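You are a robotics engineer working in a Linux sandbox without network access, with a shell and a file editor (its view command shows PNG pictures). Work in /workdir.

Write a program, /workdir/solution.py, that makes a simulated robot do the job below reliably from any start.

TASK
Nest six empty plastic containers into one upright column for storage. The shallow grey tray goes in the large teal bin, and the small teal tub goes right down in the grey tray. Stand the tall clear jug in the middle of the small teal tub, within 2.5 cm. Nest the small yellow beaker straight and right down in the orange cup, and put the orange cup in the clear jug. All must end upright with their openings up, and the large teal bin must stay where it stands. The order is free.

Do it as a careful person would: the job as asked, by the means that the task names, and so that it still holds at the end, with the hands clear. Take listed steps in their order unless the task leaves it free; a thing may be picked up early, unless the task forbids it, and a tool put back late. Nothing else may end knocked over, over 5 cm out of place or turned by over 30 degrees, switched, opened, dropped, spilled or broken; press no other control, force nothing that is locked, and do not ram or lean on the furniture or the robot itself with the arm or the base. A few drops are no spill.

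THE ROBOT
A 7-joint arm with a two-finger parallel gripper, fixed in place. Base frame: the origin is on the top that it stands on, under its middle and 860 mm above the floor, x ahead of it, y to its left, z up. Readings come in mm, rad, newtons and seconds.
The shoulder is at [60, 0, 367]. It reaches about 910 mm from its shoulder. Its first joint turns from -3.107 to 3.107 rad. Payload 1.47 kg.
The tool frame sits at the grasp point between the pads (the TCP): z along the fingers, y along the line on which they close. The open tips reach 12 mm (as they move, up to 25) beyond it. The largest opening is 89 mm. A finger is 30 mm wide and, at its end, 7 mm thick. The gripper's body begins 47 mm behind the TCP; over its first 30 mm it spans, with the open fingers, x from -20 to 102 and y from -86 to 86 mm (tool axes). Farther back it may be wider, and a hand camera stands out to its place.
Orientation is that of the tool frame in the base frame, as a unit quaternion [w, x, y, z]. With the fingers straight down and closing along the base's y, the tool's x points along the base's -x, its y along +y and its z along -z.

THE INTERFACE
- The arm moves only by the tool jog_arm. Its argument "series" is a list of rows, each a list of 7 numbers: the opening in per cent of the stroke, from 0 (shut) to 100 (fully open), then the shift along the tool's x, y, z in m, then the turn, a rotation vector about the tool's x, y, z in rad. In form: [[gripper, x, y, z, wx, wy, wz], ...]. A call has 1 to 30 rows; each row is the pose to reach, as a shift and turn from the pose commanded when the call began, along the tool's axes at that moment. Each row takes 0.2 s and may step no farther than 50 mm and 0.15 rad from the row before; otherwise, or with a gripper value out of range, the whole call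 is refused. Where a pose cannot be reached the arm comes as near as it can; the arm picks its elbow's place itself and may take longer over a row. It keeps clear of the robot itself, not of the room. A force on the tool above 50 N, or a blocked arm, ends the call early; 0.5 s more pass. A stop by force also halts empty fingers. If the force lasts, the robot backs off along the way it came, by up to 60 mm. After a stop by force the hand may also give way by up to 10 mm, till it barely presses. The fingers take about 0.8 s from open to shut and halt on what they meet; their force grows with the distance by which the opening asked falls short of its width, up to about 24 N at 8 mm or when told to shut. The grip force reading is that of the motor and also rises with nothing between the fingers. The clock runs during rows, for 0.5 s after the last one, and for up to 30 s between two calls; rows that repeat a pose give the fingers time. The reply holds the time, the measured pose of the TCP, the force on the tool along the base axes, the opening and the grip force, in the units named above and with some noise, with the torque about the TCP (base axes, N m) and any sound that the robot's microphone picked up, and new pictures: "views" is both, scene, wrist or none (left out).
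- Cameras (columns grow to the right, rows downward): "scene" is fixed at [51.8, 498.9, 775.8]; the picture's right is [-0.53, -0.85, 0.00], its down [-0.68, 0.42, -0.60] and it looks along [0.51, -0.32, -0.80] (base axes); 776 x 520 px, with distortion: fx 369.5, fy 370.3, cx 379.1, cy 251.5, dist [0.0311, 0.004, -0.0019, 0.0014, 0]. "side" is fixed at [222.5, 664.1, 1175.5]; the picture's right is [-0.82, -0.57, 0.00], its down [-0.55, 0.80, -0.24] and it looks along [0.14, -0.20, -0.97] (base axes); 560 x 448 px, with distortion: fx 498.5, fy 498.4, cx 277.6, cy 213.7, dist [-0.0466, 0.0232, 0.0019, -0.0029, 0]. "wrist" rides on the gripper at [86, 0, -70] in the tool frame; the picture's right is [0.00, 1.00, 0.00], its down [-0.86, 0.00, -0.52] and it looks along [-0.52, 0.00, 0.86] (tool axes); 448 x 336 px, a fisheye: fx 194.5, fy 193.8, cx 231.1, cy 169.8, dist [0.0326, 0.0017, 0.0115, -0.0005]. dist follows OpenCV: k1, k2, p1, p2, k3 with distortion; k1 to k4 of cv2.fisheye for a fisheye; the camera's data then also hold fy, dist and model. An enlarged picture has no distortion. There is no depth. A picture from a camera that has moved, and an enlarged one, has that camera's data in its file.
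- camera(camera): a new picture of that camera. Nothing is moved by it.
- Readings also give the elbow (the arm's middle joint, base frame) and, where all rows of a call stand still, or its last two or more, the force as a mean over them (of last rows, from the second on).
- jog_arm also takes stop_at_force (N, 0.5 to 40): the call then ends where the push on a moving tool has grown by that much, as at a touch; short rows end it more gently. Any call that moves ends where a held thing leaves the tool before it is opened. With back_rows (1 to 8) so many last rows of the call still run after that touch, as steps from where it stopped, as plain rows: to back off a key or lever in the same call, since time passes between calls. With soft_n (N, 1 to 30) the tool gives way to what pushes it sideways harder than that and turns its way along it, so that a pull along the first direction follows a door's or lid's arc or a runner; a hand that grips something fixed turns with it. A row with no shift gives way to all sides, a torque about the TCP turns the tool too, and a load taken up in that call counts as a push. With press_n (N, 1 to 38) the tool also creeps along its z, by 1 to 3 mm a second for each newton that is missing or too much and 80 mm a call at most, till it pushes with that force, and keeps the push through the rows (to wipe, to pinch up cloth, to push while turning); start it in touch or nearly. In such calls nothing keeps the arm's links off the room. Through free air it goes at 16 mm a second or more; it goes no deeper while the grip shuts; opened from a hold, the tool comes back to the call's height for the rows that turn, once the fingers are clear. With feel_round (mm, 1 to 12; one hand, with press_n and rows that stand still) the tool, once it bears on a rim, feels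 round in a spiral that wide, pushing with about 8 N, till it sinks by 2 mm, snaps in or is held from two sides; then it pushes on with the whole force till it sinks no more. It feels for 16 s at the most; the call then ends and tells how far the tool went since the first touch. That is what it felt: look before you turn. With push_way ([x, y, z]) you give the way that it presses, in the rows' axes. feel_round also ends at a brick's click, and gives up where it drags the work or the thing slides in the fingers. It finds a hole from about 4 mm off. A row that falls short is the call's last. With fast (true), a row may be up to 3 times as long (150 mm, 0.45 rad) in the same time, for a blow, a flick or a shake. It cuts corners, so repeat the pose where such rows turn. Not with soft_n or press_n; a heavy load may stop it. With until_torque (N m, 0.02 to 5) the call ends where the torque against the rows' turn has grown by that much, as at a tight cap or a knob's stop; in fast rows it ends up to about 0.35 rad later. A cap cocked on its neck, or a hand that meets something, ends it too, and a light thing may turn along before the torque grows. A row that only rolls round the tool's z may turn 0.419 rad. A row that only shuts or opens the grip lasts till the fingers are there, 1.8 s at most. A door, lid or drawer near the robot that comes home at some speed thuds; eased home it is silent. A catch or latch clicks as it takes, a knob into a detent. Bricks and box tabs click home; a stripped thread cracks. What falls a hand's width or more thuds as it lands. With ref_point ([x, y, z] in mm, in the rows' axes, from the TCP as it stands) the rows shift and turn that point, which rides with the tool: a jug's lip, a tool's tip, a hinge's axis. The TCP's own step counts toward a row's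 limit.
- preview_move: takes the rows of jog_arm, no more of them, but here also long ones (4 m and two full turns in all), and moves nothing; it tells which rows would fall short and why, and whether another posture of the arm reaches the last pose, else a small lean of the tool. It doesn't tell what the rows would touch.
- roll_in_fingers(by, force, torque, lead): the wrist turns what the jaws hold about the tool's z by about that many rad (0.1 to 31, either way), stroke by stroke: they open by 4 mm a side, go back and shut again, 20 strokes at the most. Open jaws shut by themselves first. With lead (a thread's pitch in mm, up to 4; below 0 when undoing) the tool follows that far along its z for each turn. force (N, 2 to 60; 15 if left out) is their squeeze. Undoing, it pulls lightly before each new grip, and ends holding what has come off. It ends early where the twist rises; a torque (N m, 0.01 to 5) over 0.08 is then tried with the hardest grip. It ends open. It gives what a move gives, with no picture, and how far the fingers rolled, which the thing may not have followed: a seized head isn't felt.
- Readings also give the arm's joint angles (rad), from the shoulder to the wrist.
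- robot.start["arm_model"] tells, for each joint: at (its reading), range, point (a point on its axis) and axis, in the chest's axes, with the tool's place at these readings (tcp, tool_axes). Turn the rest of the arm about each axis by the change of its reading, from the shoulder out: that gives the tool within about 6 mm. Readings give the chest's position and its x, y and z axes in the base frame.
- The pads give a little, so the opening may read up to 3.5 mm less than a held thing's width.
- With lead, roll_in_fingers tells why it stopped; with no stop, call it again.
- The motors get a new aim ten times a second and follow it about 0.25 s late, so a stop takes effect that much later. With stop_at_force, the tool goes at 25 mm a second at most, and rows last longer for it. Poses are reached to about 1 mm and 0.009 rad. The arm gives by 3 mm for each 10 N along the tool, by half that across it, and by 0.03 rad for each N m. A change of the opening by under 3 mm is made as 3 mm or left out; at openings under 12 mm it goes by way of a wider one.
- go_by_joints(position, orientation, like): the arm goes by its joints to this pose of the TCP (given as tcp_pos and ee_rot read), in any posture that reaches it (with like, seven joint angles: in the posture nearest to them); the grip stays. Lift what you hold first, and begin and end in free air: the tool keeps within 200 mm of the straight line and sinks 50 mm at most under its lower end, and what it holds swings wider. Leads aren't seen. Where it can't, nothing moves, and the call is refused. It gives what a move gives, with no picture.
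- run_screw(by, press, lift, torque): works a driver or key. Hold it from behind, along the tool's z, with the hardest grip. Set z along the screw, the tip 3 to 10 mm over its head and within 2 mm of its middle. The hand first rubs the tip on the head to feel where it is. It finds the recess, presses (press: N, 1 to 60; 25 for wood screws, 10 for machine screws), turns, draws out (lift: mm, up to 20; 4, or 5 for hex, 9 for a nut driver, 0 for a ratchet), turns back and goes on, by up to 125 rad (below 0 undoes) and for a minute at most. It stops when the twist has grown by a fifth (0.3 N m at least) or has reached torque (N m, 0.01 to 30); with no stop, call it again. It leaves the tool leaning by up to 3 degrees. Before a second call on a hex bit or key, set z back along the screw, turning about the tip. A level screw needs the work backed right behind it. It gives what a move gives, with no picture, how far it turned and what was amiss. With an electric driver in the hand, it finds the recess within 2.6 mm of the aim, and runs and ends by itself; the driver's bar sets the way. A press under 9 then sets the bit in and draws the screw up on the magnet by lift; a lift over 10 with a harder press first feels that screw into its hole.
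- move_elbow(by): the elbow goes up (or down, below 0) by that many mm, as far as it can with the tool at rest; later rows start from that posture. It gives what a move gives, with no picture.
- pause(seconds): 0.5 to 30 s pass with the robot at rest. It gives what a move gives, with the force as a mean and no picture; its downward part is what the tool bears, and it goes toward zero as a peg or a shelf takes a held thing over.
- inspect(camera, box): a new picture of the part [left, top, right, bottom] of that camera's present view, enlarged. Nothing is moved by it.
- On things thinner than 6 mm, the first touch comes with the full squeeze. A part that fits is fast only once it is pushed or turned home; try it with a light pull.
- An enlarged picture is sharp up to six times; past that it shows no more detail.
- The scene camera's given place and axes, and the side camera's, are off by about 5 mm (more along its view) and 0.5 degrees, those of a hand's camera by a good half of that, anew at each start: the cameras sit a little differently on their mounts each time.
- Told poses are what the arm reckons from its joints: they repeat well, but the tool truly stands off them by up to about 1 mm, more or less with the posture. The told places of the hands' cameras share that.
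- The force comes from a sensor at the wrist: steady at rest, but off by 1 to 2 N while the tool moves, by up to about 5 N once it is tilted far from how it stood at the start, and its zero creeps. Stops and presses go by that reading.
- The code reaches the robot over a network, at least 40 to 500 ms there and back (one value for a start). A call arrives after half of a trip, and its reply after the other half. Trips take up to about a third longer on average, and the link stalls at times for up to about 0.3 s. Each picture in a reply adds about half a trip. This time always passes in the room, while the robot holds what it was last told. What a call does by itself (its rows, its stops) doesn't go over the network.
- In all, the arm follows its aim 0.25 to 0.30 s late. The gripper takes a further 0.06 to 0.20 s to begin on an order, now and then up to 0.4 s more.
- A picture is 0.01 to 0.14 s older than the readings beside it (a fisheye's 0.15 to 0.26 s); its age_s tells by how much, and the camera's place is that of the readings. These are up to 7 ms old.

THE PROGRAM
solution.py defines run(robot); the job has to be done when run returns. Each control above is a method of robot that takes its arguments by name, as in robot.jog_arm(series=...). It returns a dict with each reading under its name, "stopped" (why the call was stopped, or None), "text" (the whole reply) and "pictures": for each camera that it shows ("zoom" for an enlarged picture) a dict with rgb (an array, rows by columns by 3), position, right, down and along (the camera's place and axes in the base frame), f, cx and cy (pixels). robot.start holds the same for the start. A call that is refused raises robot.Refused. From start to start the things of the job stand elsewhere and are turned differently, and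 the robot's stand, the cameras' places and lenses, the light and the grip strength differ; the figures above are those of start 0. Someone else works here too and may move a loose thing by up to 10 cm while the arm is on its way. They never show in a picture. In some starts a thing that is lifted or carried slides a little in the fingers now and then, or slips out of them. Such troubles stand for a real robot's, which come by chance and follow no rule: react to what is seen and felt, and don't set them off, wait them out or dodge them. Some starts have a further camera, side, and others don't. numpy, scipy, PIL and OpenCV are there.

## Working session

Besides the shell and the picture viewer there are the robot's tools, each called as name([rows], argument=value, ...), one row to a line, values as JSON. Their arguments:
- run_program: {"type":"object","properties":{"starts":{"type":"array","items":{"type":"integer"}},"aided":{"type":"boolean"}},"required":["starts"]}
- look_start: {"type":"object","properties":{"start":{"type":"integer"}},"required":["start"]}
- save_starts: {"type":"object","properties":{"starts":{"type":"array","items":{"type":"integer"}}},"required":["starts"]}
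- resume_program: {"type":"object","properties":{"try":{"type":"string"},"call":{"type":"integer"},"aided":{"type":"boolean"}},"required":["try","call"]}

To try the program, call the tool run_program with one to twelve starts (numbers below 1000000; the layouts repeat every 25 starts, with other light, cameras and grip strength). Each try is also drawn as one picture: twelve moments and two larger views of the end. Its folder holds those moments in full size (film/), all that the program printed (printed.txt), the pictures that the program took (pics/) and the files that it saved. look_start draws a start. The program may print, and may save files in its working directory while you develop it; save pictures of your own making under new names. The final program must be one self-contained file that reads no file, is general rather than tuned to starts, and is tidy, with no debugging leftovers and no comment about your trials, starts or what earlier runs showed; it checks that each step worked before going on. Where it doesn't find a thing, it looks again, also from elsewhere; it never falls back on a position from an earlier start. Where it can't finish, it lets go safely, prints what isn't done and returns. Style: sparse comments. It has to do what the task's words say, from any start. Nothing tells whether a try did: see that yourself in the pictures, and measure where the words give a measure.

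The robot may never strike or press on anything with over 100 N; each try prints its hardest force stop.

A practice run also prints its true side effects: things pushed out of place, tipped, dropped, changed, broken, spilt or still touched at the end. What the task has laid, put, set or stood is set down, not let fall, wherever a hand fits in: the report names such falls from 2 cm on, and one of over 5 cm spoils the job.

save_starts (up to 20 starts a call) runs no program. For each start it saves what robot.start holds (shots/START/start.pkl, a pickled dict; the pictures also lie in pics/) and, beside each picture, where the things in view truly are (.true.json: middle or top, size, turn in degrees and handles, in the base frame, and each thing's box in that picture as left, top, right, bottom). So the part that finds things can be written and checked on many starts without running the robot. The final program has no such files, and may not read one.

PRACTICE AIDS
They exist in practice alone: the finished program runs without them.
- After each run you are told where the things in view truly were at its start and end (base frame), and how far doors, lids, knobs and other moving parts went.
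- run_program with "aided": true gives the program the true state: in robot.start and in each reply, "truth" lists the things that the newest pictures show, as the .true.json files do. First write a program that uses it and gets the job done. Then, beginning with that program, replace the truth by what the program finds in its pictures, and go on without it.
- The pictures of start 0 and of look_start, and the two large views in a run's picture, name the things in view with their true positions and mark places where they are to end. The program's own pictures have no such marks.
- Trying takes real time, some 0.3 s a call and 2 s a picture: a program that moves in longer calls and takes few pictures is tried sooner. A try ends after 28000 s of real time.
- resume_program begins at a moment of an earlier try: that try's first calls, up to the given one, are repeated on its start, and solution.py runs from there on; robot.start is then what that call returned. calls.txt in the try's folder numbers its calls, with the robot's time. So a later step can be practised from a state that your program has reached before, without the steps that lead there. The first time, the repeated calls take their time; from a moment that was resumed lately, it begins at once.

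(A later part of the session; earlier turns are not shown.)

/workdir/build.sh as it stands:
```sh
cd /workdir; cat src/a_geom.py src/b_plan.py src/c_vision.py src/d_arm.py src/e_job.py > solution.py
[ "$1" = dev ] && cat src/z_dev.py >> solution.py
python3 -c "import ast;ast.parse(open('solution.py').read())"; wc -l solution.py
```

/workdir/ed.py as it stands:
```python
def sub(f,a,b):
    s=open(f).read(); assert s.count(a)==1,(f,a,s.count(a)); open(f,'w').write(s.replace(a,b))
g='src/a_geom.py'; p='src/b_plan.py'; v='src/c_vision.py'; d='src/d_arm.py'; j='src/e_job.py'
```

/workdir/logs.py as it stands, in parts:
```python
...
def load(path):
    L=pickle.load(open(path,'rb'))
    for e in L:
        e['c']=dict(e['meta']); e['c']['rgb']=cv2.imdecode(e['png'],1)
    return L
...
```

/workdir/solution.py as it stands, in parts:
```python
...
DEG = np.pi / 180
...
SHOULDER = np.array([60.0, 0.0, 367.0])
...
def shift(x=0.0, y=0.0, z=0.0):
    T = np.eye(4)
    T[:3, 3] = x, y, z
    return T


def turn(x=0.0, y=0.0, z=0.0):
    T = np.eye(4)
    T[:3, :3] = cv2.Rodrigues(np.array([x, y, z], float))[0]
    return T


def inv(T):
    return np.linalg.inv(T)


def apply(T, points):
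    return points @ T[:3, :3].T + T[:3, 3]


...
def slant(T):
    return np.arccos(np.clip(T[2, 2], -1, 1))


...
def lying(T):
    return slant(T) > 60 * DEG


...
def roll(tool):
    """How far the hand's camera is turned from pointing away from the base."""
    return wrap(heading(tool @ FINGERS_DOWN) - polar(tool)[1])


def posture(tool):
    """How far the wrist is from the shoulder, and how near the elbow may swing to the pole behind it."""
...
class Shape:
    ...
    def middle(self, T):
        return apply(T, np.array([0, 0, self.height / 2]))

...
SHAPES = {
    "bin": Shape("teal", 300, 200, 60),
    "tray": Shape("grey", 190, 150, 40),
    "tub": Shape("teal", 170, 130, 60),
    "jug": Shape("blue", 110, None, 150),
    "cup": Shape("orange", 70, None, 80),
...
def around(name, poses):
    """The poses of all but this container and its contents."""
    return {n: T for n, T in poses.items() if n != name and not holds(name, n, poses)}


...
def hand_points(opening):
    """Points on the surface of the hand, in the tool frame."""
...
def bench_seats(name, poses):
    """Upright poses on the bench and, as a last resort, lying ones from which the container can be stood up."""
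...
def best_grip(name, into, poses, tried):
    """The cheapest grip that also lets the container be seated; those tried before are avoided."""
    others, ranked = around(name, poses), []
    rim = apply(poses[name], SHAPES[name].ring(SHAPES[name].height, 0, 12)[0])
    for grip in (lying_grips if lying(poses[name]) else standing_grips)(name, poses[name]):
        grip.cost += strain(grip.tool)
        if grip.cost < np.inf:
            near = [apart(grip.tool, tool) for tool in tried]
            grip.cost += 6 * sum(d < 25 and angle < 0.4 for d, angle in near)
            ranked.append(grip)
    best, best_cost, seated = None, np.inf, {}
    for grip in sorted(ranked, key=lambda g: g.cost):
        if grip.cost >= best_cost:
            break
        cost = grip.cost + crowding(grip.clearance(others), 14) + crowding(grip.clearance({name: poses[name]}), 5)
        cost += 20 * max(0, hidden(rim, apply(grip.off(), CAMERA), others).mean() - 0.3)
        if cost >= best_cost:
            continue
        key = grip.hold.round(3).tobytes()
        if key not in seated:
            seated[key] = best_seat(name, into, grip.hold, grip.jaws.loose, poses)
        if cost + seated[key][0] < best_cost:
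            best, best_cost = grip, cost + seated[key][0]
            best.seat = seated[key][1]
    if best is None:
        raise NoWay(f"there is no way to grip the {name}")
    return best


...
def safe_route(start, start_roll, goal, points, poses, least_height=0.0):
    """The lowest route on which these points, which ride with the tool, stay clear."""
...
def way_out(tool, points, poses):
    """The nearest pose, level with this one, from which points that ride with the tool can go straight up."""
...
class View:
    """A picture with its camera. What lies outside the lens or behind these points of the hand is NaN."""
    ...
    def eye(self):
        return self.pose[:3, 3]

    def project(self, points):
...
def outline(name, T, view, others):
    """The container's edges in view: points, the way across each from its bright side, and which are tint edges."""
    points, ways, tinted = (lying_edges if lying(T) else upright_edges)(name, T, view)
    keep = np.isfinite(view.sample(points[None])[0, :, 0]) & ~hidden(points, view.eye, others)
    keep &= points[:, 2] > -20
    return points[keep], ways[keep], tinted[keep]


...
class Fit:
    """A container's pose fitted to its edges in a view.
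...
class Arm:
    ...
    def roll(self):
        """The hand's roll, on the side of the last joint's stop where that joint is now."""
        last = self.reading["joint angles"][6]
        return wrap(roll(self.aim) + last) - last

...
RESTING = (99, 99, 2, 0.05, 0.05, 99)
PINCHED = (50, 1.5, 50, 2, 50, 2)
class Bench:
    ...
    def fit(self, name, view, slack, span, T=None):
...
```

```bash
cd /workdir && cat > t_301.py <<'E'
import pickle, numpy as np
from solution import *
L=pickle.load(open('runs/038_start301/log.pkl','rb')); poses=dict(L[55]['poses']); S=SHAPES['beaker']
g=best_grip('beaker',bench_seats('beaker',poses),poses,[]); others=around('beaker',poses)
print(g.cost, np.round(g.tool[:3,3]), np.round(g.tool[:3,2],2), lying(g.seat), np.round(S.middle(g.seat)))
pts=np.vstack([hand_points(60),apply(inv(g.hold),S.surface)]); w=way_out(g.tool,pts,others); start=shift(z=25)@w
for leg in safe_route(start,roll(start),shift(z=25)@g.seat@g.hold,pts,others):
    print('leg')
    for T in leg: print(np.round(T[:3,3]),np.round(T[:3,2],2),np.round(posture(T)),np.round(T[:3,3]-247*T[:3,2]-SHOULDER))
E
python3 t_301.py | head -60
```

```text
26.67707645162916 [299.  81.  35.] [ 0.66 -0.13 -0.74] False [505.  -8.  35.]Traceback (most recent call last):
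  File "/workdir/t_301.py", line 7, in <module>
    for leg in safe_route(start,roll(start),shift(z=25)@g.seat@g.hold,pts,others):
               ~~~~~~~~~~^^^^^^^^^^^^^^^^^^^^^^^^^^^^^^^^^^^^^^^^^^^^^^^^^^^^^^^^
  File "/workdir/solution.py", line 550, in safe_route
    raise NoWay("there is no clear way")
solution.NoWay: there is no clear way
```

```bash
cd /workdir && cat >> t_301.py <<'E'
E
sed -i 's/^for leg in safe_route.*/for leg in route(start,roll(start),shift(z=25)@g.seat@g.hold,250):/; s/np.round(T\[:3,3\]-247\*T\[:3,2\]-SHOULDER))/np.round(T[:3,3]-247*T[:3,2]-SHOULDER),round(clearance(apply(T,pts),others)))/' t_301.py; python3 t_301.py | head -50
```

```text
26.67707645162916 [299.  81.  35.] [ 0.66 -0.13 -0.74] False [505.  -8.  35.]
leg
[312.  86.  82.] [ 0.66 -0.13 -0.74] [133. 363.] [  90.  118. -101.] 6
[329.  92. 101.] [ 0.66 -0.13 -0.74] [133. 339.] [107. 124. -82.] -3
[343.  96. 120.] [ 0.66 -0.13 -0.74] [133. 313.] [121. 129. -64.] 0
[352.  99. 138.] [ 0.66 -0.13 -0.74] [133. 286.] [130. 132. -45.] -3
[360. 102. 157.] [ 0.66 -0.13 -0.74] [132. 261.] [138. 134. -27.] -3
[365. 104. 176.] [ 0.66 -0.13 -0.74] [133. 240.] [143. 136.  -8.] 0
[369. 105. 194.] [ 0.66 -0.13 -0.74] [133. 223.] [147. 138.  11.] 10
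[369. 105. 213.] [ 0.66 -0.13 -0.74] [132. 212.] [147. 138.  29.] 28
[369. 105. 231.] [ 0.66 -0.13 -0.74] [134. 209.] [147. 138.  48.] 47
[365. 104. 250.] [ 0.66 -0.13 -0.74] [134. 215.] [143. 136.  67.] 60
leg
[356.  95. 250.] [ 0.6  -0.11 -0.79] [133. 213.] [149. 123.  79.] 60
[345.  85. 250.] [ 0.53 -0.1  -0.84] [133. 211.] [153. 109.  91.] 59
[333.  77. 250.] [ 0.47 -0.08 -0.88] [135. 206.] [158.  96. 101.] 54
[345.  74. 250.] [ 0.4  -0.06 -0.92] [159. 181.] [187.  90. 109.] 52
[356.  71. 250.] [ 0.32 -0.05 -0.94] [185. 167.] [216.  83. 116.] 51
[368.  68. 250.] [ 0.25 -0.03 -0.97] [212. 163.] [246.  77. 122.] 52
[379.  65. 250.] [ 0.17 -0.02 -0.98] [239. 170.] [277.  70. 126.] 54
[390.  61. 250.] [ 0.09 -0.01 -1.  ] [268. 184.] [307.  63. 129.] 56
[402.  56. 250.] [ 0.01 -0.   -1.  ] [297. 203.] [338.  57. 130.] 53
[413.  52. 250.] [-0.07  0.01 -1.  ] [326. 225.] [369.  50. 129.] 50
[424.  47. 250.] [-0.15  0.01 -0.99] [355. 250.] [400.  44. 127.] 46
[435.  41. 250.] [-0.22  0.02 -0.97] [385. 276.] [431.  37. 124.] 43
[447.  35. 250.] [-0.3   0.02 -0.95] [414. 303.] [461.  31. 119.] 41
[458.  29. 250.] [-0.38  0.02 -0.93] [443. 329.] [490.  24. 112.] 41
[468.  22. 250.] [-0.45  0.02 -0.89] [472. 356.] [519.  18. 104.] 41
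[479.  15. 250.] [-0.52  0.02 -0.85] [501. 383.] [547.  11.  94.] 42
[490.   8. 250.] [-0.59  0.01 -0.81] [529. 409.] [574.   5.  83.] 45
[500.  -0. 250.] [-0.65  0.01 -0.76] [556. 434.] [601.  -2.  71.] 49
[511.  -8. 250.] [-0.71 -0.   -0.71] [582. 458.] [625.  -8.  58.] 56
leg
[511.  -8. 231.] [-0.71 -0.   -0.71] [579. 462.] [625.  -8.  38.] 40
[511.  -8. 212.] [-0.71 -0.   -0.71] [576. 466.] [625.  -8.  19.] 29
[511.  -8. 192.] [-0.71 -0.   -0.71] [574. 470.] [625.  -8.  -0.] 28
[511.  -8. 173.] [-0.71 -0.   -0.71] [573. 475.] [625.  -8. -19.] 26
[511.  -8. 154.] [-0.71 -0.   -0.71] [572. 480.] [625.  -8. -39.] 18
[511.  -8. 135.] [-0.71 -0.   -0.71] [572. 485.] [625.  -8. -58.] 19
[511.  -8. 115.] [-0.71 -0.   -0.71] [572. 490.] [625.  -8. -77.] 20
[511.  -8.  96.] [-0.71 -0.   -0.71] [573. 495.] [625.  -8. -96.] 21
[511.  -8.  77.] [-0.71 -0.   -0.71] [575. 500.] [ 625.   -8. -116.] 22
```

```bash
cd /workdir && python3 - <<'E'
from ed import *
sub(p,"grip.cost += 6 * sum(","grip.cost += 15 * sum(")
E
sh build.sh; awk 'length>120' solution.py; python3 -m pyflakes solution.py 2>/dev/null; grep -n "DROP\|truth\|say(" solution.py; md5sum solution.py
```

```text
1374 solution.py
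da22cb516e51cc4352f750b90e87b782  solution.py
```

run_program(starts=[1012,1013,1014,1015,1016,1017,1018,1019,1020,1021,1022,1023])

```text
start 1012: the program ran to its end; ended at 245 s after 138 calls; force stops 0; side effects: none; picture: runs/039_start1012/film.png
truly, at the start (base frame, mm): lotion tray middle [916.0, -76.0, 20.0], turned -171.0 degrees; room caddy middle [700.0, 200.0, 30.0], turned 180.0 degrees; capsule tub middle [600.0, -75.0, 30.0], turned 142.0 degrees; litre jug middle [465.0, 97.0, 75.0], turned 2.0 degrees; small beaker middle [273.0, 78.0, 35.0], turned 61.0 degrees; measuring cup middle [401.0, -122.0, 40.0], turned 169.0 degrees; open wax tin middle [480.0, 230.0, 7.0], turned 180.0 degrees
truly, at the end (base frame, mm): lotion tray middle [701.0, 200.0, 24.0], turned 180.0 degrees; room caddy middle [700.0, 200.0, 30.0], turned 180.0 degrees; capsule tub middle [700.0, 200.0, 38.0], turned 180.0 degrees; litre jug middle [700.0, 199.0, 87.0], turned 16.0 degrees; small beaker middle [699.0, 209.0, 55.0], turned 56.0 degrees; measuring cup middle [699.0, 209.0, 56.0], turned -159.0 degrees; open wax tin middle [480.0, 230.0, 7.0], turned 180.0 degrees; hand towel middle [719.0, 470.0, 3.0], its own corners [[932.0, 620.0, 3.0], [511.0, 604.0, 3.0], [511.0, 328.0, 3.0], [932.0, 344.0, 3.0]], 100% lying open; table scale tare button middle [385.0, 434.0, 19.0], slid to -0.0 (shut 0.0, open 2.0); face cloth middle [288.0, 227.0, 3.0], its own corners [[381.0, 337.0, 3.0], [184.0, 322.0, 3.0], [198.0, 124.0, 3.0], [395.0, 139.0, 3.0]], 100% lying open
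truly, parts that move: table scale tare button slides from 0 (shut) to 2 (open) mm: -0 at the start, -0 to -0 on the way, -0 at the end

start 1013: the program ran to its end; ended at 330 s after 163 calls; force stops 0; side effects: none; picture: runs/039_start1013/film.png
truly, at the start (base frame, mm): lotion tray middle [914.0, -57.0, 20.0], turned -132.0 degrees; room caddy middle [700.0, 200.0, 30.0], turned 180.0 degrees; capsule tub middle [587.0, -4.0, 30.0], turned 92.0 degrees; litre jug middle [429.0, 45.0, 75.0], turned 87.0 degrees; small beaker middle [287.0, 14.0, 35.0], turned 73.0 degrees; measuring cup middle [383.0, -111.0, 40.0], turned 173.0 degrees
truly, at the end (base frame, mm): lotion tray middle [703.0, 201.0, 24.0], turned 180.0 degrees; room caddy middle [700.0, 200.0, 30.0], turned 180.0 degrees; capsule tub middle [704.0, 202.0, 38.0], turned 180.0 degrees; litre jug middle [704.0, 203.0, 87.0], turned 101.0 degrees; small beaker middle [707.0, 195.0, 55.0], turned 130.0 degrees; measuring cup middle [707.0, 196.0, 56.0], turned -132.0 degrees; open wax tin middle [480.0, 230.0, 7.0], turned 180.0 degrees; hand towel middle [719.0, 470.0, 3.0], its own corners [[932.0, 620.0, 3.0], [511.0, 604.0, 3.0], [511.0, 328.0, 3.0], [932.0, 344.0, 3.0]], 100% lying open; table scale tare button middle [385.0, 434.0, 19.0], slid to -0.0 (shut 0.0, open 2.0); face cloth middle [288.0, 227.0, 3.0], its own corners [[381.0, 337.0, 3.0], [184.0, 322.0, 3.0], [198.0, 124.0, 3.0], [395.0, 139.0, 3.0]], 100% lying open
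truly, parts that move: table scale tare button slides from 0 (shut) to 2 (open) mm: -0 at the start, -0 to -0 on the way, -0 at the end
Trying again: the load slipped out of the fingers.

start 1014: the program ran to its end; ended at 279 s after 144 calls; force stops 0; side effects: none; picture: runs/039_start1014/film.png
truly, at the start (base frame, mm): lotion tray middle [905.0, -61.0, 20.0], turned -48.0 degrees; room caddy middle [700.0, 200.0, 30.0], turned 180.0 degrees; capsule tub middle [572.0, -86.0, 30.0], turned -87.0 degrees; litre jug middle [420.0, 60.0, 75.0], turned 180.0 degrees; small beaker middle [271.0, 39.0, 35.0], turned -172.0 degrees; measuring cup middle [412.0, -122.0, 40.0], turned -177.0 degrees; open wax tin middle [480.0, 230.0, 7.0], turned 180.0 degrees; face cloth middle [288.0, 227.0, 3.0], its own corners [[381.0, 337.0, 3.0], [184.0, 322.0, 3.0], [198.0, 124.0, 3.0], [395.0, 139.0, 3.0]], 100% lying open; table scale tare button middle [385.0, 434.0, 19.0], slid to -0.0 (shut 0.0, open 2.0)
truly, at the end (base frame, mm): lotion tray middle [701.0, 199.0, 24.0], turned 0.0 degrees; room caddy middle [700.0, 200.0, 30.0], turned 180.0 degrees; capsule tub middle [700.0, 198.0, 38.0], turned 0.0 degrees; litre jug middle [702.0, 195.0, 87.0], turned -164.0 degrees; small beaker middle [702.0, 197.0, 55.0], turned 174.0 degrees; measuring cup middle [702.0, 197.0, 56.0], turned -133.0 degrees; open wax tin middle [480.0, 230.0, 7.0], turned 180.0 degrees; hand towel middle [719.0, 470.0, 3.0], its own corners [[932.0, 620.0, 3.0], [511.0, 604.0, 3.0], [511.0, 328.0, 3.0], [932.0, 344.0, 3.0]], 100% lying open; face cloth middle [288.0, 227.0, 3.0], its own corners [[381.0, 337.0, 3.0], [184.0, 322.0, 3.0], [198.0, 124.0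, 3.0], [395.0, 139.0, 3.0]], 100% lying open; table scale tare button middle [385.0, 434.0, 19.0], slid to -0.0 (shut 0.0, open 2.0)
truly, parts that move: table scale tare button slides from 0 (shut) to 2 (open) mm: -0 at the start, -0 to -0 on the way, -0 at the end

start 1015: the program ran to its end; ended at 254 s after 136 calls; force stops 0; side effects: none; picture: runs/039_start1015/film.png
truly, at the start (base frame, mm): lotion tray middle [679.0, 557.0, 20.0], turned -134.0 degrees; room caddy middle [389.0, 672.0, 30.0], turned -135.0 degrees; capsule tub middle [523.0, 407.0, 30.0], turned -135.0 degrees; litre jug middle [290.0, 375.0, 75.0], turned -135.0 degrees; small beaker middle [230.0, 276.0, 35.0], turned -124.0 degrees; measuring cup middle [403.0, 310.0, 40.0], turned -102.0 degrees
truly, at the end (base frame, mm): lotion tray middle [374.0, 639.0, 24.0], turned -135.0 degrees; room caddy middle [389.0, 672.0, 30.0], turned -135.0 degrees; capsule tub middle [375.0, 639.0, 38.0], turned -135.0 degrees; litre jug middle [372.0, 641.0, 87.0], turned -105.0 degrees; small beaker middle [379.0, 641.0, 55.0], turned -88.0 degrees; measuring cup middle [378.0, 641.0, 56.0], turned -54.0 degrees; open wax tin middle [212.0, 537.0, 7.0], turned -135.0 degrees; face cloth middle [78.0, 400.0, 3.0], its own corners [[66.0, 543.0, 3.0], [-62.0, 393.0, 3.0], [88.0, 263.0, 3.0], [216.0, 413.0, 3.0]], 100% lying open; table scale tare button middle [1.0, 614.0, 19.0], slid to -0.0 (shut 0.0, open 2.0); hand towel middle [211.0, 877.0, 3.0], its own corners [[255.0, 1133.0, 3.0], [-31.0, 824.0, 3.0], [165.0, 628.0, 3.0], [451.0, 938.0, 3.0]], 100% lying open
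truly, parts that move: table scale tare button slides from 0 (shut) to 2 (open) mm: -0 at the start, -0 to -0 on the way, -0 at the end

start 1016: the program ran to its end; ended at 284 s after 142 calls; force stops 0; side effects: none; picture: runs/039_start1016/film.png
truly, at the start (base frame, mm): lotion tray middle [559.0, -648.0, 20.0], turned -133.0 degrees; room caddy middle [641.0, -388.0, 30.0], turned -37.0 degrees; capsule tub middle [371.0, -484.0, 30.0], turned -37.0 degrees; litre jug middle [339.0, -255.0, 75.0], turned 135.0 degrees; small beaker middle [93.0, -198.0, 35.0], turned -128.0 degrees; measuring cup middle [236.0, -387.0, 40.0], turned 171.0 degrees
truly, at the end (base frame, mm): lotion tray middle [627.0, -371.0, 24.0], turned -37.0 degrees; room caddy middle [641.0, -388.0, 30.0], turned -37.0 degrees; capsule tub middle [627.0, -372.0, 38.0], turned -37.0 degrees; litre jug middle [629.0, -369.0, 87.0], turned 142.0 degrees; small beaker middle [624.0, -382.0, 55.0], turned -71.0 degrees; measuring cup middle [624.0, -381.0, 56.0], turned -143.0 degrees; open wax tin middle [502.0, -177.0, 7.0], turned 135.0 degrees; hand towel middle [841.0, -175.0, 3.0], its own corners [[1098.0, -220.0, 3.0], [789.0, 66.0, 3.0], [593.0, -129.0, 3.0], [902.0, -416.0, 3.0]], 100% lying open
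truly, parts that move: table scale tare button slides from 0 (shut) to 2 (open) mm: -0 at the start, -0 to -0 on the way, -0 at the end; table brushes drawer slides from 0 (shut) to 352 (open) mm: 0 at the start, 0 to 0 on the way, 0 at the end; snaps drawer slides from 0 (shut) to 352 (open) mm: 0 at the start, 0 to 0 on the way, 0 at the end

start 1017: the program ran to its end; ended at 285 s after 164 calls; force stops 0; side effects: none; picture: runs/039_start1017/film.png
truly, at the start (base frame, mm): lotion tray middle [641.0, 624.0, 20.0], turned 55.0 degrees; room caddy middle [389.0, 672.0, 30.0], turned -135.0 degrees; capsule tub middle [478.0, 460.0, 30.0], turned -44.0 degrees; litre jug middle [290.0, 375.0, 75.0], turned -135.0 degrees; small beaker middle [248.0, 169.0, 35.0], turned 151.0 degrees; measuring cup middle [367.0, 264.0, 40.0], turned -52.0 degrees; face cloth middle [78.0, 400.0, 3.0], its own corners [[66.0, 543.0, 3.0], [-62.0, 393.0, 3.0], [88.0, 263.0, 3.0], [216.0, 413.0, 3.0]], 100% lying open; snap stud middle [-124.0, 377.0, 7.0], turned 48.0 degrees; snap stud middle [-147.0, 399.0, 7.0], turned 49.0 degrees; snap stud middle [-145.0, 354.0, 7.0], turned 47.0 degrees; stud tray middle [-156.0, 368.0, 8.0], turned 45.0 degrees; snap stud middle [-165.0, 379.0, 7.0], turned 45.0 degrees; snap stud middle [-164.0, 336.0, 7.0], turned 49.0 degrees; snap press lever middle [-341.0, 327.0, 143.0], turned to -0.0 degrees (shut 0.0, open 20.0); snap stud middle [-187.0, 359.0, 7.0], turned 46.0 degrees; table scale tare button middle [1.0, 614.0, 19.0], slid to -0.0 (shut 0.0, open 2.0)
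truly, at the end (base frame, mm): lotion tray middle [376.0, 640.0, 24.0], turned 45.0 degrees; room caddy middle [389.0, 672.0, 30.0], turned -135.0 degrees; capsule tub middle [378.0, 642.0, 38.0], turned 45.0 degrees; litre jug middle [375.0, 643.0, 87.0], turned -87.0 degrees; small beaker middle [385.0, 649.0, 55.0], turned -115.0 degrees; measuring cup middle [385.0, 649.0, 56.0], turned 30.0 degrees; open wax tin middle [212.0, 537.0, 7.0], turned -135.0 degrees; face cloth middle [78.0, 400.0, 3.0], its own corners [[66.0, 543.0, 3.0], [-62.0, 393.0, 3.0], [88.0, 263.0, 3.0], [216.0, 413.0, 3.0]], 100% lying open; table scale tare button middle [1.0, 614.0, 19.0], slid to -0.0 (shut 0.0, open 2.0); hand towel middle [211.0, 877.0, 3.0], its own corners [[255.0, 1133.0, 3.0], [-31.0, 824.0, 3.0], [165.0, 628.0, 3.0], [451.0, 938.0, 3.0]], 100% lying open
truly, parts that move: snap press lever turns from 0 (shut) to 20 (open) degrees: -0 at the start, -0 to -0 on the way, -0 at the end; table scale tare button slides from 0 (shut) to 2 (open) mm: -0 at the start, -0 to -0 on the way, -0 at the end
Trying again: the tub is not below the fingers.

start 1018: the program ran to its end; ended at 314 s after 172 calls; force stops 0; side effects: none; picture: runs/039_start1018/film.png
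truly, at the start (base frame, mm): lotion tray middle [901.0, -50.0, 20.0], turned -149.0 degrees; room caddy middle [700.0, 200.0, 30.0], turned 180.0 degrees; capsule tub middle [629.0, -65.0, 30.0], turned -2.0 degrees; litre jug middle [420.0, 60.0, 75.0], turned 180.0 degrees; small beaker middle [276.0, -19.0, 35.0], turned -7.0 degrees; measuring cup middle [402.0, -53.0, 40.0], turned -60.0 degrees; face cloth middle [288.0, 227.0, 3.0], its own corners [[381.0, 337.0, 3.0], [184.0, 322.0, 3.0], [198.0, 124.0, 3.0], [395.0, 139.0, 3.0]], 100% lying open; open wax tin middle [480.0, 230.0, 7.0], turned 180.0 degrees
truly, at the end (base frame, mm): lotion tray middle [701.0, 203.0, 24.0], turned 180.0 degrees; room caddy middle [700.0, 200.0, 30.0], turned 180.0 degrees; capsule tub middle [700.0, 203.0, 38.0], turned 0.0 degrees; litre jug middle [700.0, 202.0, 87.0], turned -165.0 degrees; small beaker middle [705.0, 193.0, 55.0], turned -42.0 degrees; measuring cup middle [705.0, 193.0, 56.0], turned -22.0 degrees; open wax tin middle [480.0, 230.0, 7.0], turned 180.0 degrees; hand towel middle [719.0, 470.0, 3.0], its own corners [[932.0, 620.0, 3.0], [511.0, 604.0, 3.0], [511.0, 328.0, 3.0], [932.0, 344.0, 3.0]], 100% lying open; table scale tare button middle [385.0, 434.0, 19.0], slid to -0.0 (shut 0.0, open 2.0); face cloth middle [288.0, 227.0, 3.0], its own corners [[381.0, 337.0, 3.0], [184.0, 322.0, 3.0], [198.0, 124.0, 3.0], [395.0, 139.0, 3.0]], 100% lying open
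truly, parts that move: table scale tare button slides from 0 (shut) to 2 (open) mm: -0 at the start, -0 to -0 on the way, -0 at the end
Trying again: the beaker is not below the fingers.

start 1019: the program ran to its end; ended at 291 s after 163 calls; force stops 0; side effects: none; picture: runs/039_start1019/film.png
truly, at the start (base frame, mm): lotion tray middle [864.0, -58.0, 20.0], turned 112.0 degrees; room caddy middle [700.0, 200.0, 30.0], turned 180.0 degrees; capsule tub middle [637.0, -48.0, 30.0], turned 104.0 degrees; litre jug middle [388.0, 41.0, 75.0], turned -14.0 degrees; small beaker middle [269.0, -34.0, 35.0], turned 171.0 degrees; measuring cup middle [482.0, -90.0, 40.0], turned 138.0 degrees; table scale tare button middle [385.0, 434.0, 19.0], slid to -0.0 (shut 0.0, open 2.0); open wax tin middle [480.0, 230.0, 7.0], turned 180.0 degrees; face cloth middle [288.0, 227.0, 3.0], its own corners [[381.0, 337.0, 3.0], [184.0, 322.0, 3.0], [198.0, 124.0, 3.0], [395.0, 139.0, 3.0]], 100% lying open; table scale middle [330.0, 520.0, 9.0], turned 0.0 degrees
truly, at the end (base frame, mm): lotion tray middle [698.0, 200.0, 24.0], turned 180.0 degrees; room caddy middle [700.0, 200.0, 30.0], turned 180.0 degrees; capsule tub middle [697.0, 203.0, 38.0], turned 179.0 degrees; litre jug middle [698.0, 201.0, 87.0], turned 1.0 degrees; small beaker middle [696.0, 197.0, 55.0], turned -165.0 degrees; measuring cup middle [696.0, 198.0, 56.0], turned 157.0 degrees; open wax tin middle [480.0, 230.0, 7.0], turned 180.0 degrees; hand towel middle [719.0, 470.0, 3.0], its own corners [[932.0, 620.0, 3.0], [511.0, 604.0, 3.0], [511.0, 328.0, 3.0], [932.0, 344.0, 3.0]], 100% lying open; table scale tare button middle [385.0, 434.0, 19.0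], slid to -0.0 (shut 0.0, open 2.0); face cloth middle [288.0, 227.0, 3.0], its own corners [[381.0, 337.0, 3.0], [184.0, 322.0, 3.0], [198.0, 124.0, 3.0], [395.0, 139.0, 3.0]], 100% lying open
truly, parts that move: table scale tare button slides from 0 (shut) to 2 (open) mm: -0 at the start, -0 to -0 on the way, -0 at the end
Trying again: the tray is not below the fingers.

start 1020: the program ran to its end; ended at 417 s after 221 calls; force stops 0; side effects: room caddy was pushed out of place; hand towel was pushed out of place; picture: runs/039_start1020/film.png
truly, at the start (base frame, mm): lotion tray middle [896.0, -64.0, 20.0], turned 121.0 degrees; room caddy middle [750.0, 200.0, 30.0], turned 180.0 degrees; capsule tub middle [642.0, -24.0, 30.0], turned -154.0 degrees; litre jug middle [470.0, 60.0, 75.0], turned 180.0 degrees; small beaker middle [251.0, 1.0, 35.0], turned -73.0 degrees; measuring cup middle [449.0, -51.0, 40.0], turned -75.0 degrees
truly, at the end (base frame, mm): lotion tray middle [767.0, 371.0, 24.0], turned -174.0 degrees; room caddy middle [781.0, 373.0, 30.0], turned -174.0 degrees; capsule tub middle [765.0, 371.0, 38.0], turned -174.0 degrees; litre jug middle [764.0, 370.0, 87.0], turned 179.0 degrees; small beaker middle [767.0, 358.0, 55.0], turned -101.0 degrees; measuring cup middle [767.0, 358.0, 56.0], turned -66.0 degrees; open wax tin middle [530.0, 230.0, 7.0], turned 180.0 degrees; table scale tare button middle [435.0, 434.0, 19.0], slid to -0.0 (shut 0.0, open 2.0); hand towel middle [763.0, 596.0, -16.0], its own corners [[960.0, 657.0, -120.0], [544.0, 664.0, -63.0], [576.0, 450.0, 3.0], [983.0, 507.0, 3.0]], 74% lying open
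truly, parts that move: table scale tare button slides from 0 (shut) to 2 (open) mm: -0 at the start, -0 to -0 on the way, -0 at the end
Trying again: the tub does not go down into the tray.
Trying again: the tub is not below the fingers.

start 1021: the program ran to its end; ended at 314 s after 165 calls; force stops 0; side effects: none; picture: runs/039_start1021/film.png
truly, at the start (base frame, mm): lotion tray middle [624.0, 543.0, 20.0], turned -46.0 degrees; room caddy middle [404.0, 691.0, 30.0], turned -141.0 degrees; capsule tub middle [442.0, 425.0, 30.0], turned 56.0 degrees; litre jug middle [287.0, 318.0, 75.0], turned 159.0 degrees; small beaker middle [243.0, 163.0, 35.0], turned 165.0 degrees; measuring cup middle [395.0, 233.0, 40.0], turned 159.0 degrees; open wax tin middle [177.0, 502.0, 7.0], turned -135.0 degrees; face cloth middle [43.0, 365.0, 3.0], its own corners [[31.0, 508.0, 3.0], [-98.0, 358.0, 3.0], [52.0, 228.0, 3.0], [181.0, 378.0, 3.0]], 100% lying open; table scale tare button middle [-35.0, 579.0, 19.0], slid to -0.0 (shut 0.0, open 2.0)
truly, at the end (base frame, mm): lotion tray middle [393.0, 683.0, 24.0], turned 39.0 degrees; room caddy middle [404.0, 691.0, 30.0], turned -141.0 degrees; capsule tub middle [394.0, 682.0, 38.0], turned -141.0 degrees; litre jug middle [394.0, 683.0, 87.0], turned 143.0 degrees; small beaker middle [400.0, 676.0, 55.0], turned 134.0 degrees; measuring cup middle [400.0, 676.0, 56.0], turned 163.0 degrees; open wax tin middle [177.0, 502.0, 7.0], turned -135.0 degrees; hand towel middle [175.0, 841.0, 3.0], its own corners [[220.0, 1098.0, 3.0], [-66.0, 789.0, 3.0], [129.0, 593.0, 3.0], [415.0, 903.0, 3.0]], 100% lying open
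truly, parts that move: table scale tare button slides from 0 (shut) to 2 (open) mm: -0 at the start, -0 to -0 on the way, -0 at the end
Trying again: the tub is not below the fingers.

start 1022: the program ran to its end; ended at 263 s after 137 calls; force stops 0; side effects: none; picture: runs/039_start1022/film.png
truly, at the start (base frame, mm): lotion tray middle [567.0, -622.0, 20.0], turned -57.0 degrees; room caddy middle [636.0, -354.0, 30.0], turned 135.0 degrees; capsule tub middle [412.0, -484.0, 30.0], turned -124.0 degrees; litre jug middle [352.0, -280.0, 75.0], turned -34.0 degrees; small beaker middle [148.0, -170.0, 35.0], turned -82.0 degrees; measuring cup middle [213.0, -343.0, 40.0], turned 8.0 degrees
truly, at the end (base frame, mm): lotion tray middle [638.0, -354.0, 24.0], turned -45.0 degrees; room caddy middle [636.0, -354.0, 30.0], turned 135.0 degrees; capsule tub middle [639.0, -355.0, 38.0], turned -45.0 degrees; litre jug middle [639.0, -358.0, 87.0], turned -31.0 degrees; small beaker middle [632.0, -363.0, 55.0], turned -42.0 degrees; measuring cup middle [633.0, -363.0, 56.0], turned 51.0 degrees; open wax tin middle [502.0, -177.0, 7.0], turned 135.0 degrees; hand towel middle [841.0, -175.0, 3.0], its own corners [[1098.0, -220.0, 3.0], [789.0, 66.0, 3.0], [593.0, -129.0, 3.0], [902.0, -416.0, 3.0]], 100% lying open; table scale tare button middle [579.0, 35.0, 19.0], slid to -0.0 (shut 0.0, open 2.0); face cloth middle [365.0, -43.0, 3.0], its own corners [[508.0, -31.0, 3.0], [358.0, 98.0, 3.0], [228.0, -53.0, 3.0], [378.0, -181.0, 3.0]], 100% lying open
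truly, parts that move: table scale tare button slides from 0 (shut) to 2 (open) mm: -0 at the start, -0 to -0 on the way, -0 at the end

start 1023: the program ran to its end; ended at 296 s after 161 calls; force stops 0; side effects: none; picture: runs/039_start1023/film.png
truly, at the start (base frame, mm): lotion tray middle [806.0, -6.0, 20.0], turned -176.0 degrees; room caddy middle [700.0, 200.0, 30.0], turned 180.0 degrees; capsule tub middle [580.0, -84.0, 30.0], turned 98.0 degrees; litre jug middle [420.0, 60.0, 75.0], turned 180.0 degrees; small beaker middle [240.0, -50.0, 35.0], turned -40.0 degrees; measuring cup middle [442.0, -100.0, 40.0], turned -116.0 degrees; open wax tin middle [480.0, 230.0, 7.0], turned 180.0 degrees; face cloth middle [288.0, 227.0, 3.0], its own corners [[381.0, 337.0, 3.0], [184.0, 322.0, 3.0], [198.0, 124.0, 3.0], [395.0, 139.0, 3.0]], 100% lying open; table scale tare button middle [385.0, 434.0, 19.0], slid to -0.0 (shut 0.0, open 2.0)
truly, at the end (base frame, mm): lotion tray middle [703.0, 202.0, 24.0], turned -180.0 degrees; room caddy middle [700.0, 200.0, 30.0], turned 180.0 degrees; capsule tub middle [703.0, 203.0, 38.0], turned -179.0 degrees; litre jug middle [703.0, 205.0, 87.0], turned -167.0 degrees; small beaker middle [702.0, 213.0, 55.0], turned -4.0 degrees; measuring cup middle [702.0, 213.0, 56.0], turned -76.0 degrees; open wax tin middle [480.0, 230.0, 7.0], turned 180.0 degrees; hand towel middle [719.0, 470.0, 3.0], its own corners [[932.0, 620.0, 3.0], [511.0, 604.0, 3.0], [511.0, 328.0, 3.0], [932.0, 344.0, 3.0]], 100% lying open; table scale tare button middle [385.0, 434.0, 19.0], slid to -0.0 (shut 0.0, open 2.0); face cloth middle [288.0, 227.0, 3.0], its own corners [[381.0, 337.0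, 3.0], [184.0, 322.0, 3.0], [198.0, 124.0, 3.0], [395.0, 139.0, 3.0]], 100% lying open
truly, parts that move: table scale tare button slides from 0 (shut) to 2 (open) mm: -0 at the start, -0 to -0 on the way, -0 at the end
Trying again: the load slipped out of the fingers.
```

View /workdir/runs/039_start1020/film.png

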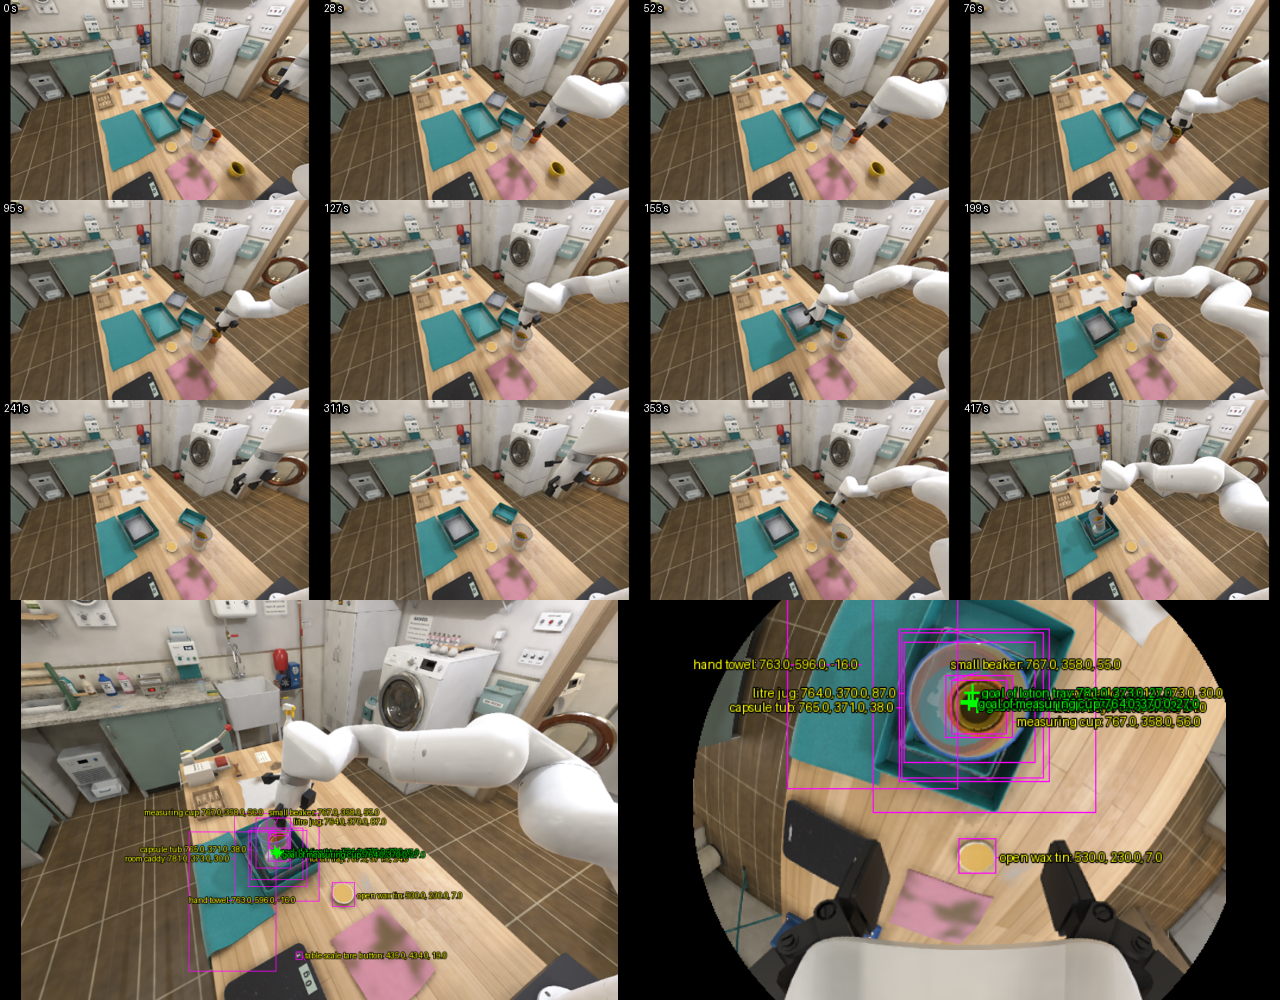

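```bash
cd /workdir && cp solution.py old/solution_039.py; awk '$1>=92 && $1<=165 {printf "%s:%s:%s ", $1,$2,substr($4,1,3)}' runs/039_start1020/calls.txt; echo; python3 - <<'E'
import json,glob,numpy as np
for f in sorted(glob.glob('/workdir/runs/039_start1020/pics/*_wrist.json')):
    c=json.load(open(f)); print(f[-14:-11],c['position'],end=' | ')
E
```

```text
92:174.0:jog 93:174.2:ins 94:177.4:jog 95:177.5:ins 96:180.4:jog 97:180.6:ins 98:186.6:jog 99:186.8:cam 100:188.6:jog 101:190.7:jog 102:192.2:jog 103:194.1:jog 104:194.3:cam 105:199.4:jog 106:199.6:cam 107:202.0:jog 108:202.1:cam 109:204.2:jog 110:206.9:jog 111:208.6:jog 112:208.8:cam 113:210.9:jog 114:211.0:cam 115:213.1:jog 116:215.6:jog 117:217.3:jog 118:217.4:cam 119:219.6:jog 120:219.7:cam 121:221.8:jog 122:225.2:jog 123:227.1:jog 124:227.3:cam 125:232.6:jog 126:233.9:jog 127:235.2:jog 128:236.9:jog 129:241.4:jog 130:242.5:go_ 131:245.7:jog 132:245.9:ins 133:250.0:jog 134:251.2:go_ 135:251.3:cam 136:253.9:jog 137:254.1:cam 138:254.4:cam 139:254.7:cam 140:257.4:jog 141:257.6:ins 142:261.2:jog 143:261.4:ins 144:265.1:jog 145:265.2:ins 146:269.1:jog 147:269.2:ins 148:273.2:jog 149:273.4:ins 150:277.2:jog 151:277.4:ins 152:280.4:jog 153:280.6:ins 154:290.3:jog 155:290.5:cam 156:292.4:jog 157:296.9:jog 158:297.9:go_ 159:301.6:jog 160:301.8:ins 161:305.4:jog 162:305.6:ins 163:310.6:jog 164:311.6:go_ 165:311.8:cam 
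000 [282.5, -278.7, 456.9] | 005 [517.7, 36.9, 527.2] | 007 [705.8, 50.9, 530.7] | 041 [347.4, 1.0, 169.4] | 047 [348.3, 1.0, 163.3] | 050 [518.7, -121.2, 232.0] | 068 [522.3, -104.4, 196.0] | 074 [523.0, -102.8, 186.2] | 077 [556.9, 50.8, 332.5] | 094 [856.2, 32.1, 183.3] | 100 [856.3, 33.4, 159.0] | 103 [641.5, 213.8, 208.3] | 122 [732.6, -49.2, 176.5] | 127 [732.9, -50.0, 159.8] | 130 [806.4, 134.6, 210.0] | 132 [773.5, 136.6, 244.7] | 136 [773.1, 139.9, 244.1] | 139 [769.6, 139.5, 245.6] | 143 [768.6, 139.4, 246.5] | 145 [764.9, 138.9, 248.5] | 150 [764.1, 141.1, 247.9] | 162 [500.8, 128.5, 527.2] | 164 [683.1, 179.2, 530.0] | 184 [689.2, -71.6, 196.7] | 195 [519.4, -22.7, 526.8] | 197 [707.3, -32.0, 530.6] | 214 [769.7, -63.5, 196.5] | 220 [770.9, -63.9, 179.1] | 222 [802.0, 310.9, 229.6] | 237 [516.1, 4.0, 291.2] | 243 [516.2, 4.2, 262.7] | 245 [807.8, 309.6, 320.1] | 
```

```bash
cd /workdir && awk '$1>=74 && $1<=92 {printf "%s:%s:%s ", $1,$2,substr($4,1,3)}' runs/039_start1020/calls.txt; echo; ls runs/039_start1020/pics | grep png | awk -F_ '$1>=100 && $1<=132' | tr '\n' ' '; python3 - <<'E'
import cv2,glob,numpy as np
fs=[f for f in sorted(glob.glob('/workdir/runs/039_start1020/pics/*.png')) if 100<=int(f.split('/')[-1][:3])<=132]
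ims=[]
for f in fs[:12]:
    im=cv2.imread(f); s=min(320/im.shape[1],240/im.shape[0]); im=cv2.resize(im,None,fx=s,fy=s,interpolation=cv2.INTER_AREA); c=np.zeros((240,320,3),np.uint8); c[:im.shape[0],:im.shape[1]]=im
    cv2.putText(c,f.split('/')[-1][:3],(4,18),0,.6,(0,255,255),2); ims.append(c)
while len(ims)%4: ims.append(ims[0]*0)
cv2.imwrite('/workdir/v/a.png',np.vstack([np.hstack(ims[i:i+4]) for i in range(0,len(ims),4)]))
E
```

```text
74:136.1:ins 75:140.9:jog 76:141.0:cam 77:143.0:jog 78:145.3:jog 79:146.8:jog 80:148.7:jog 81:148.8:cam 82:154.6:jog 83:154.7:cam 84:156.8:jog 85:160.2:jog 86:162.2:jog 87:163.7:jog 88:165.6:jog 89:167.5:jog 90:171.9:jog 91:172.0:ins 92:174.0:jog 
100_wrist.png 103_wrist.png 112_zoom.png 115_zoom.png 117_zoom.png 119_zoom.png 122_wrist.png 127_wrist.png 130_wrist.png 132_wrist.png 
```

View /workdir/v/a.png

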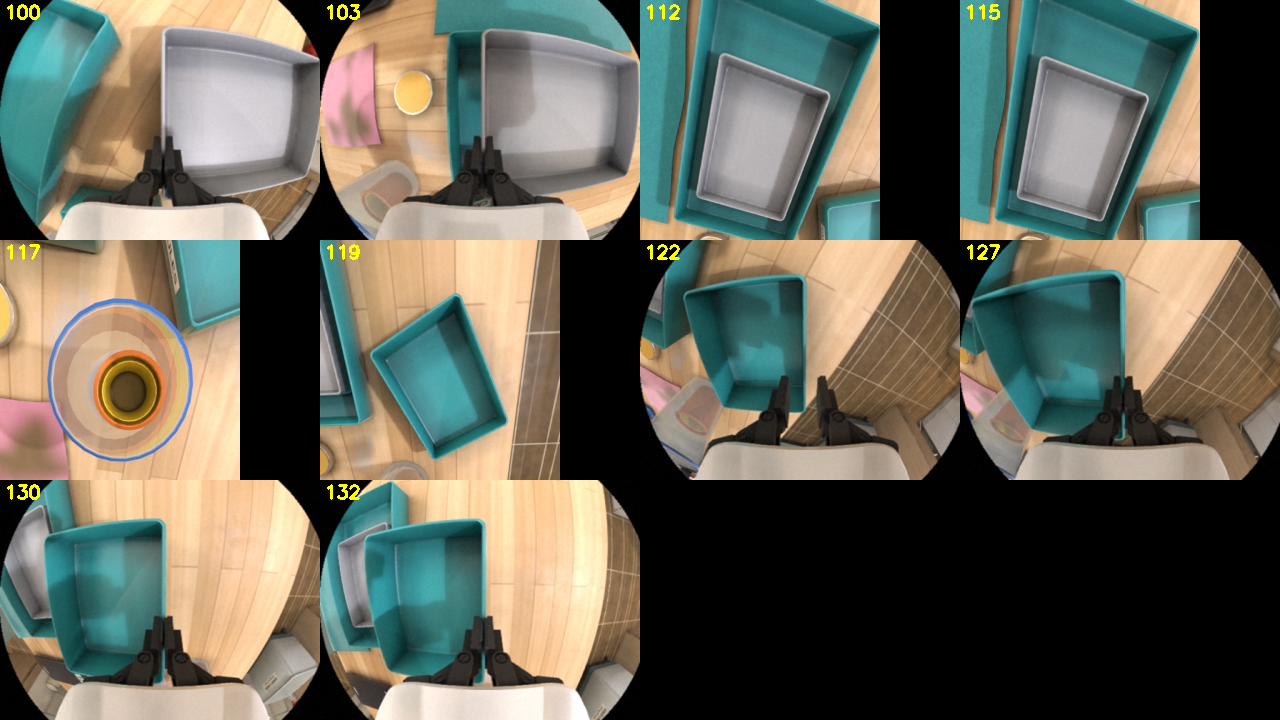

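```bash
cd /workdir && cat > t_1020.py <<'E'
import json, numpy as np, cv2
from solution import *
D='runs/039_start1020/pics/'
cam=np.eye(4); c0=json.load(open('start0/pics/000_wrist.json'))
def load(n):
    c=json.load(open(D+n+'.json')); c['rgb']=cv2.imread(D+n+'.png')[...,::-1]; c.setdefault('f',c.get('fx')); return c
def pose(c):
    T=np.eye(4); T[:3]=np.column_stack([c[k] for k in ('right','down','along','position')]); return T
cam[:3]=np.column_stack([[0,1,0],[-.857,0,-.515],[-.515,0,.857],[86,0,-70]])
P={'bin':shift(750,200),'tray':shift(740,200,4),'jug':shift(470,60)}
tub=shift(642,-24)@turn(z=-154*DEG)
ims=[]
for n,w in (('122_wrist',26),('127_wrist',3),('130_wrist',3)):
    c=load(n); tool=pose(c)@inv(cam); v=View(c,np.eye(4),apply(tool,hand_points(w)))
    print(n,np.round(tool[:3,3]),np.round(tool[:3,2],2),round(roll(tool)/DEG))
    if w==26:
        f=Fit('tub',tub,v,P,tub@shift(z=60),RESTING,12); tub=f.pose; held=inv(shift(z=-42)@tool)@tub; fs=[f]; print(' hold',np.round(inv(held)[:3,3]))
    else: fs=[Fit('tub',tool@held,v,P,tool,PINCHED,s) for s in (4,10,25)]+[Fit('tub',tool@held,v,{},tool,(50,1.5,50,20,50,20),s) for s in (10,25)]
    for f in fs: print('  s%.2f n%d'%(f.support,f.count),np.round(f.change,1),'slant %.1f low %.0f'%(slant(f.pose)/DEG,apply(f.pose,SHAPES['tub'].surface)[:,2].min()))
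    im=cv2.resize(np.ascontiguousarray(c['rgb'][...,::-1]),None,fx=1.4,fy=1.4)
    f=max(fs[:3],key=lambda fit: fit.support-0.005*np.linalg.norm(fit.change))
    for T,col in ((f.start,(0,0,255)),(f.pose,(0,255,255))):
        for q in v.project(outline('tub',T,v,{})[0]): cv2.circle(im,tuple(np.int32(q*1.4).tolist()),1,col,-1)
    ims.append(im)
cv2.imwrite('v/a.png',np.hstack(ims[1:]))
E
python3 t_1020.py
```

```text
122_wrist [655. -87. 107.] [-0. -0. -1.] 34
 hold [11. 64. 70.]
  s0.83 n288 [ 4.8 -1.5 -5.1  0.  -0.   0.1] slant 0.0 low -5
127_wrist [656. -88.  90.] [ 0.  0. -1.] 35
  s0.73 n226 [-0.  -0.9  2.   0.8 -1.4 -0. ] slant 0.4 low 17
  s0.73 n226 [-0.  -0.9  2.1  0.8 -1.4 -0. ] slant 0.4 low 17
  s0.73 n226 [-0.  -0.9  2.1  0.8 -1.4 -0. ] slant 0.4 low 17
  s0.68 n256 [ 0.3 -0.6  4.4  2.7 -1.8 -0.2] slant 1.6 low 14
  s0.68 n256 [ 0.3 -0.6  4.4  2.7 -1.8 -0.2] slant 1.6 low 14
130_wrist [721. 135. 139.] [ 0.01  0.   -1.  ] -12
  s0.19 n255 [ -1.1  -0.6  12.    0.8 -18.6   0.5] slant 9.0 low 43
  s0.22 n260 [ -0.5  -0.7  14.6   0.8 -20.1   0.6] slant 9.8 low 39
  s0.85 n259 [  4.7  -0.5  17.1   0.6 -33.4   0.2] slant 16.9 low 27
  s0.24 n265 [ -0.4   0.   20.    5.2 -20.1   0.5] slant 10.2 low 34
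  s0.84 n260 [  4.8  -0.4  17.6   0.9 -33.5   0.2] slant 17.0 low 27
```

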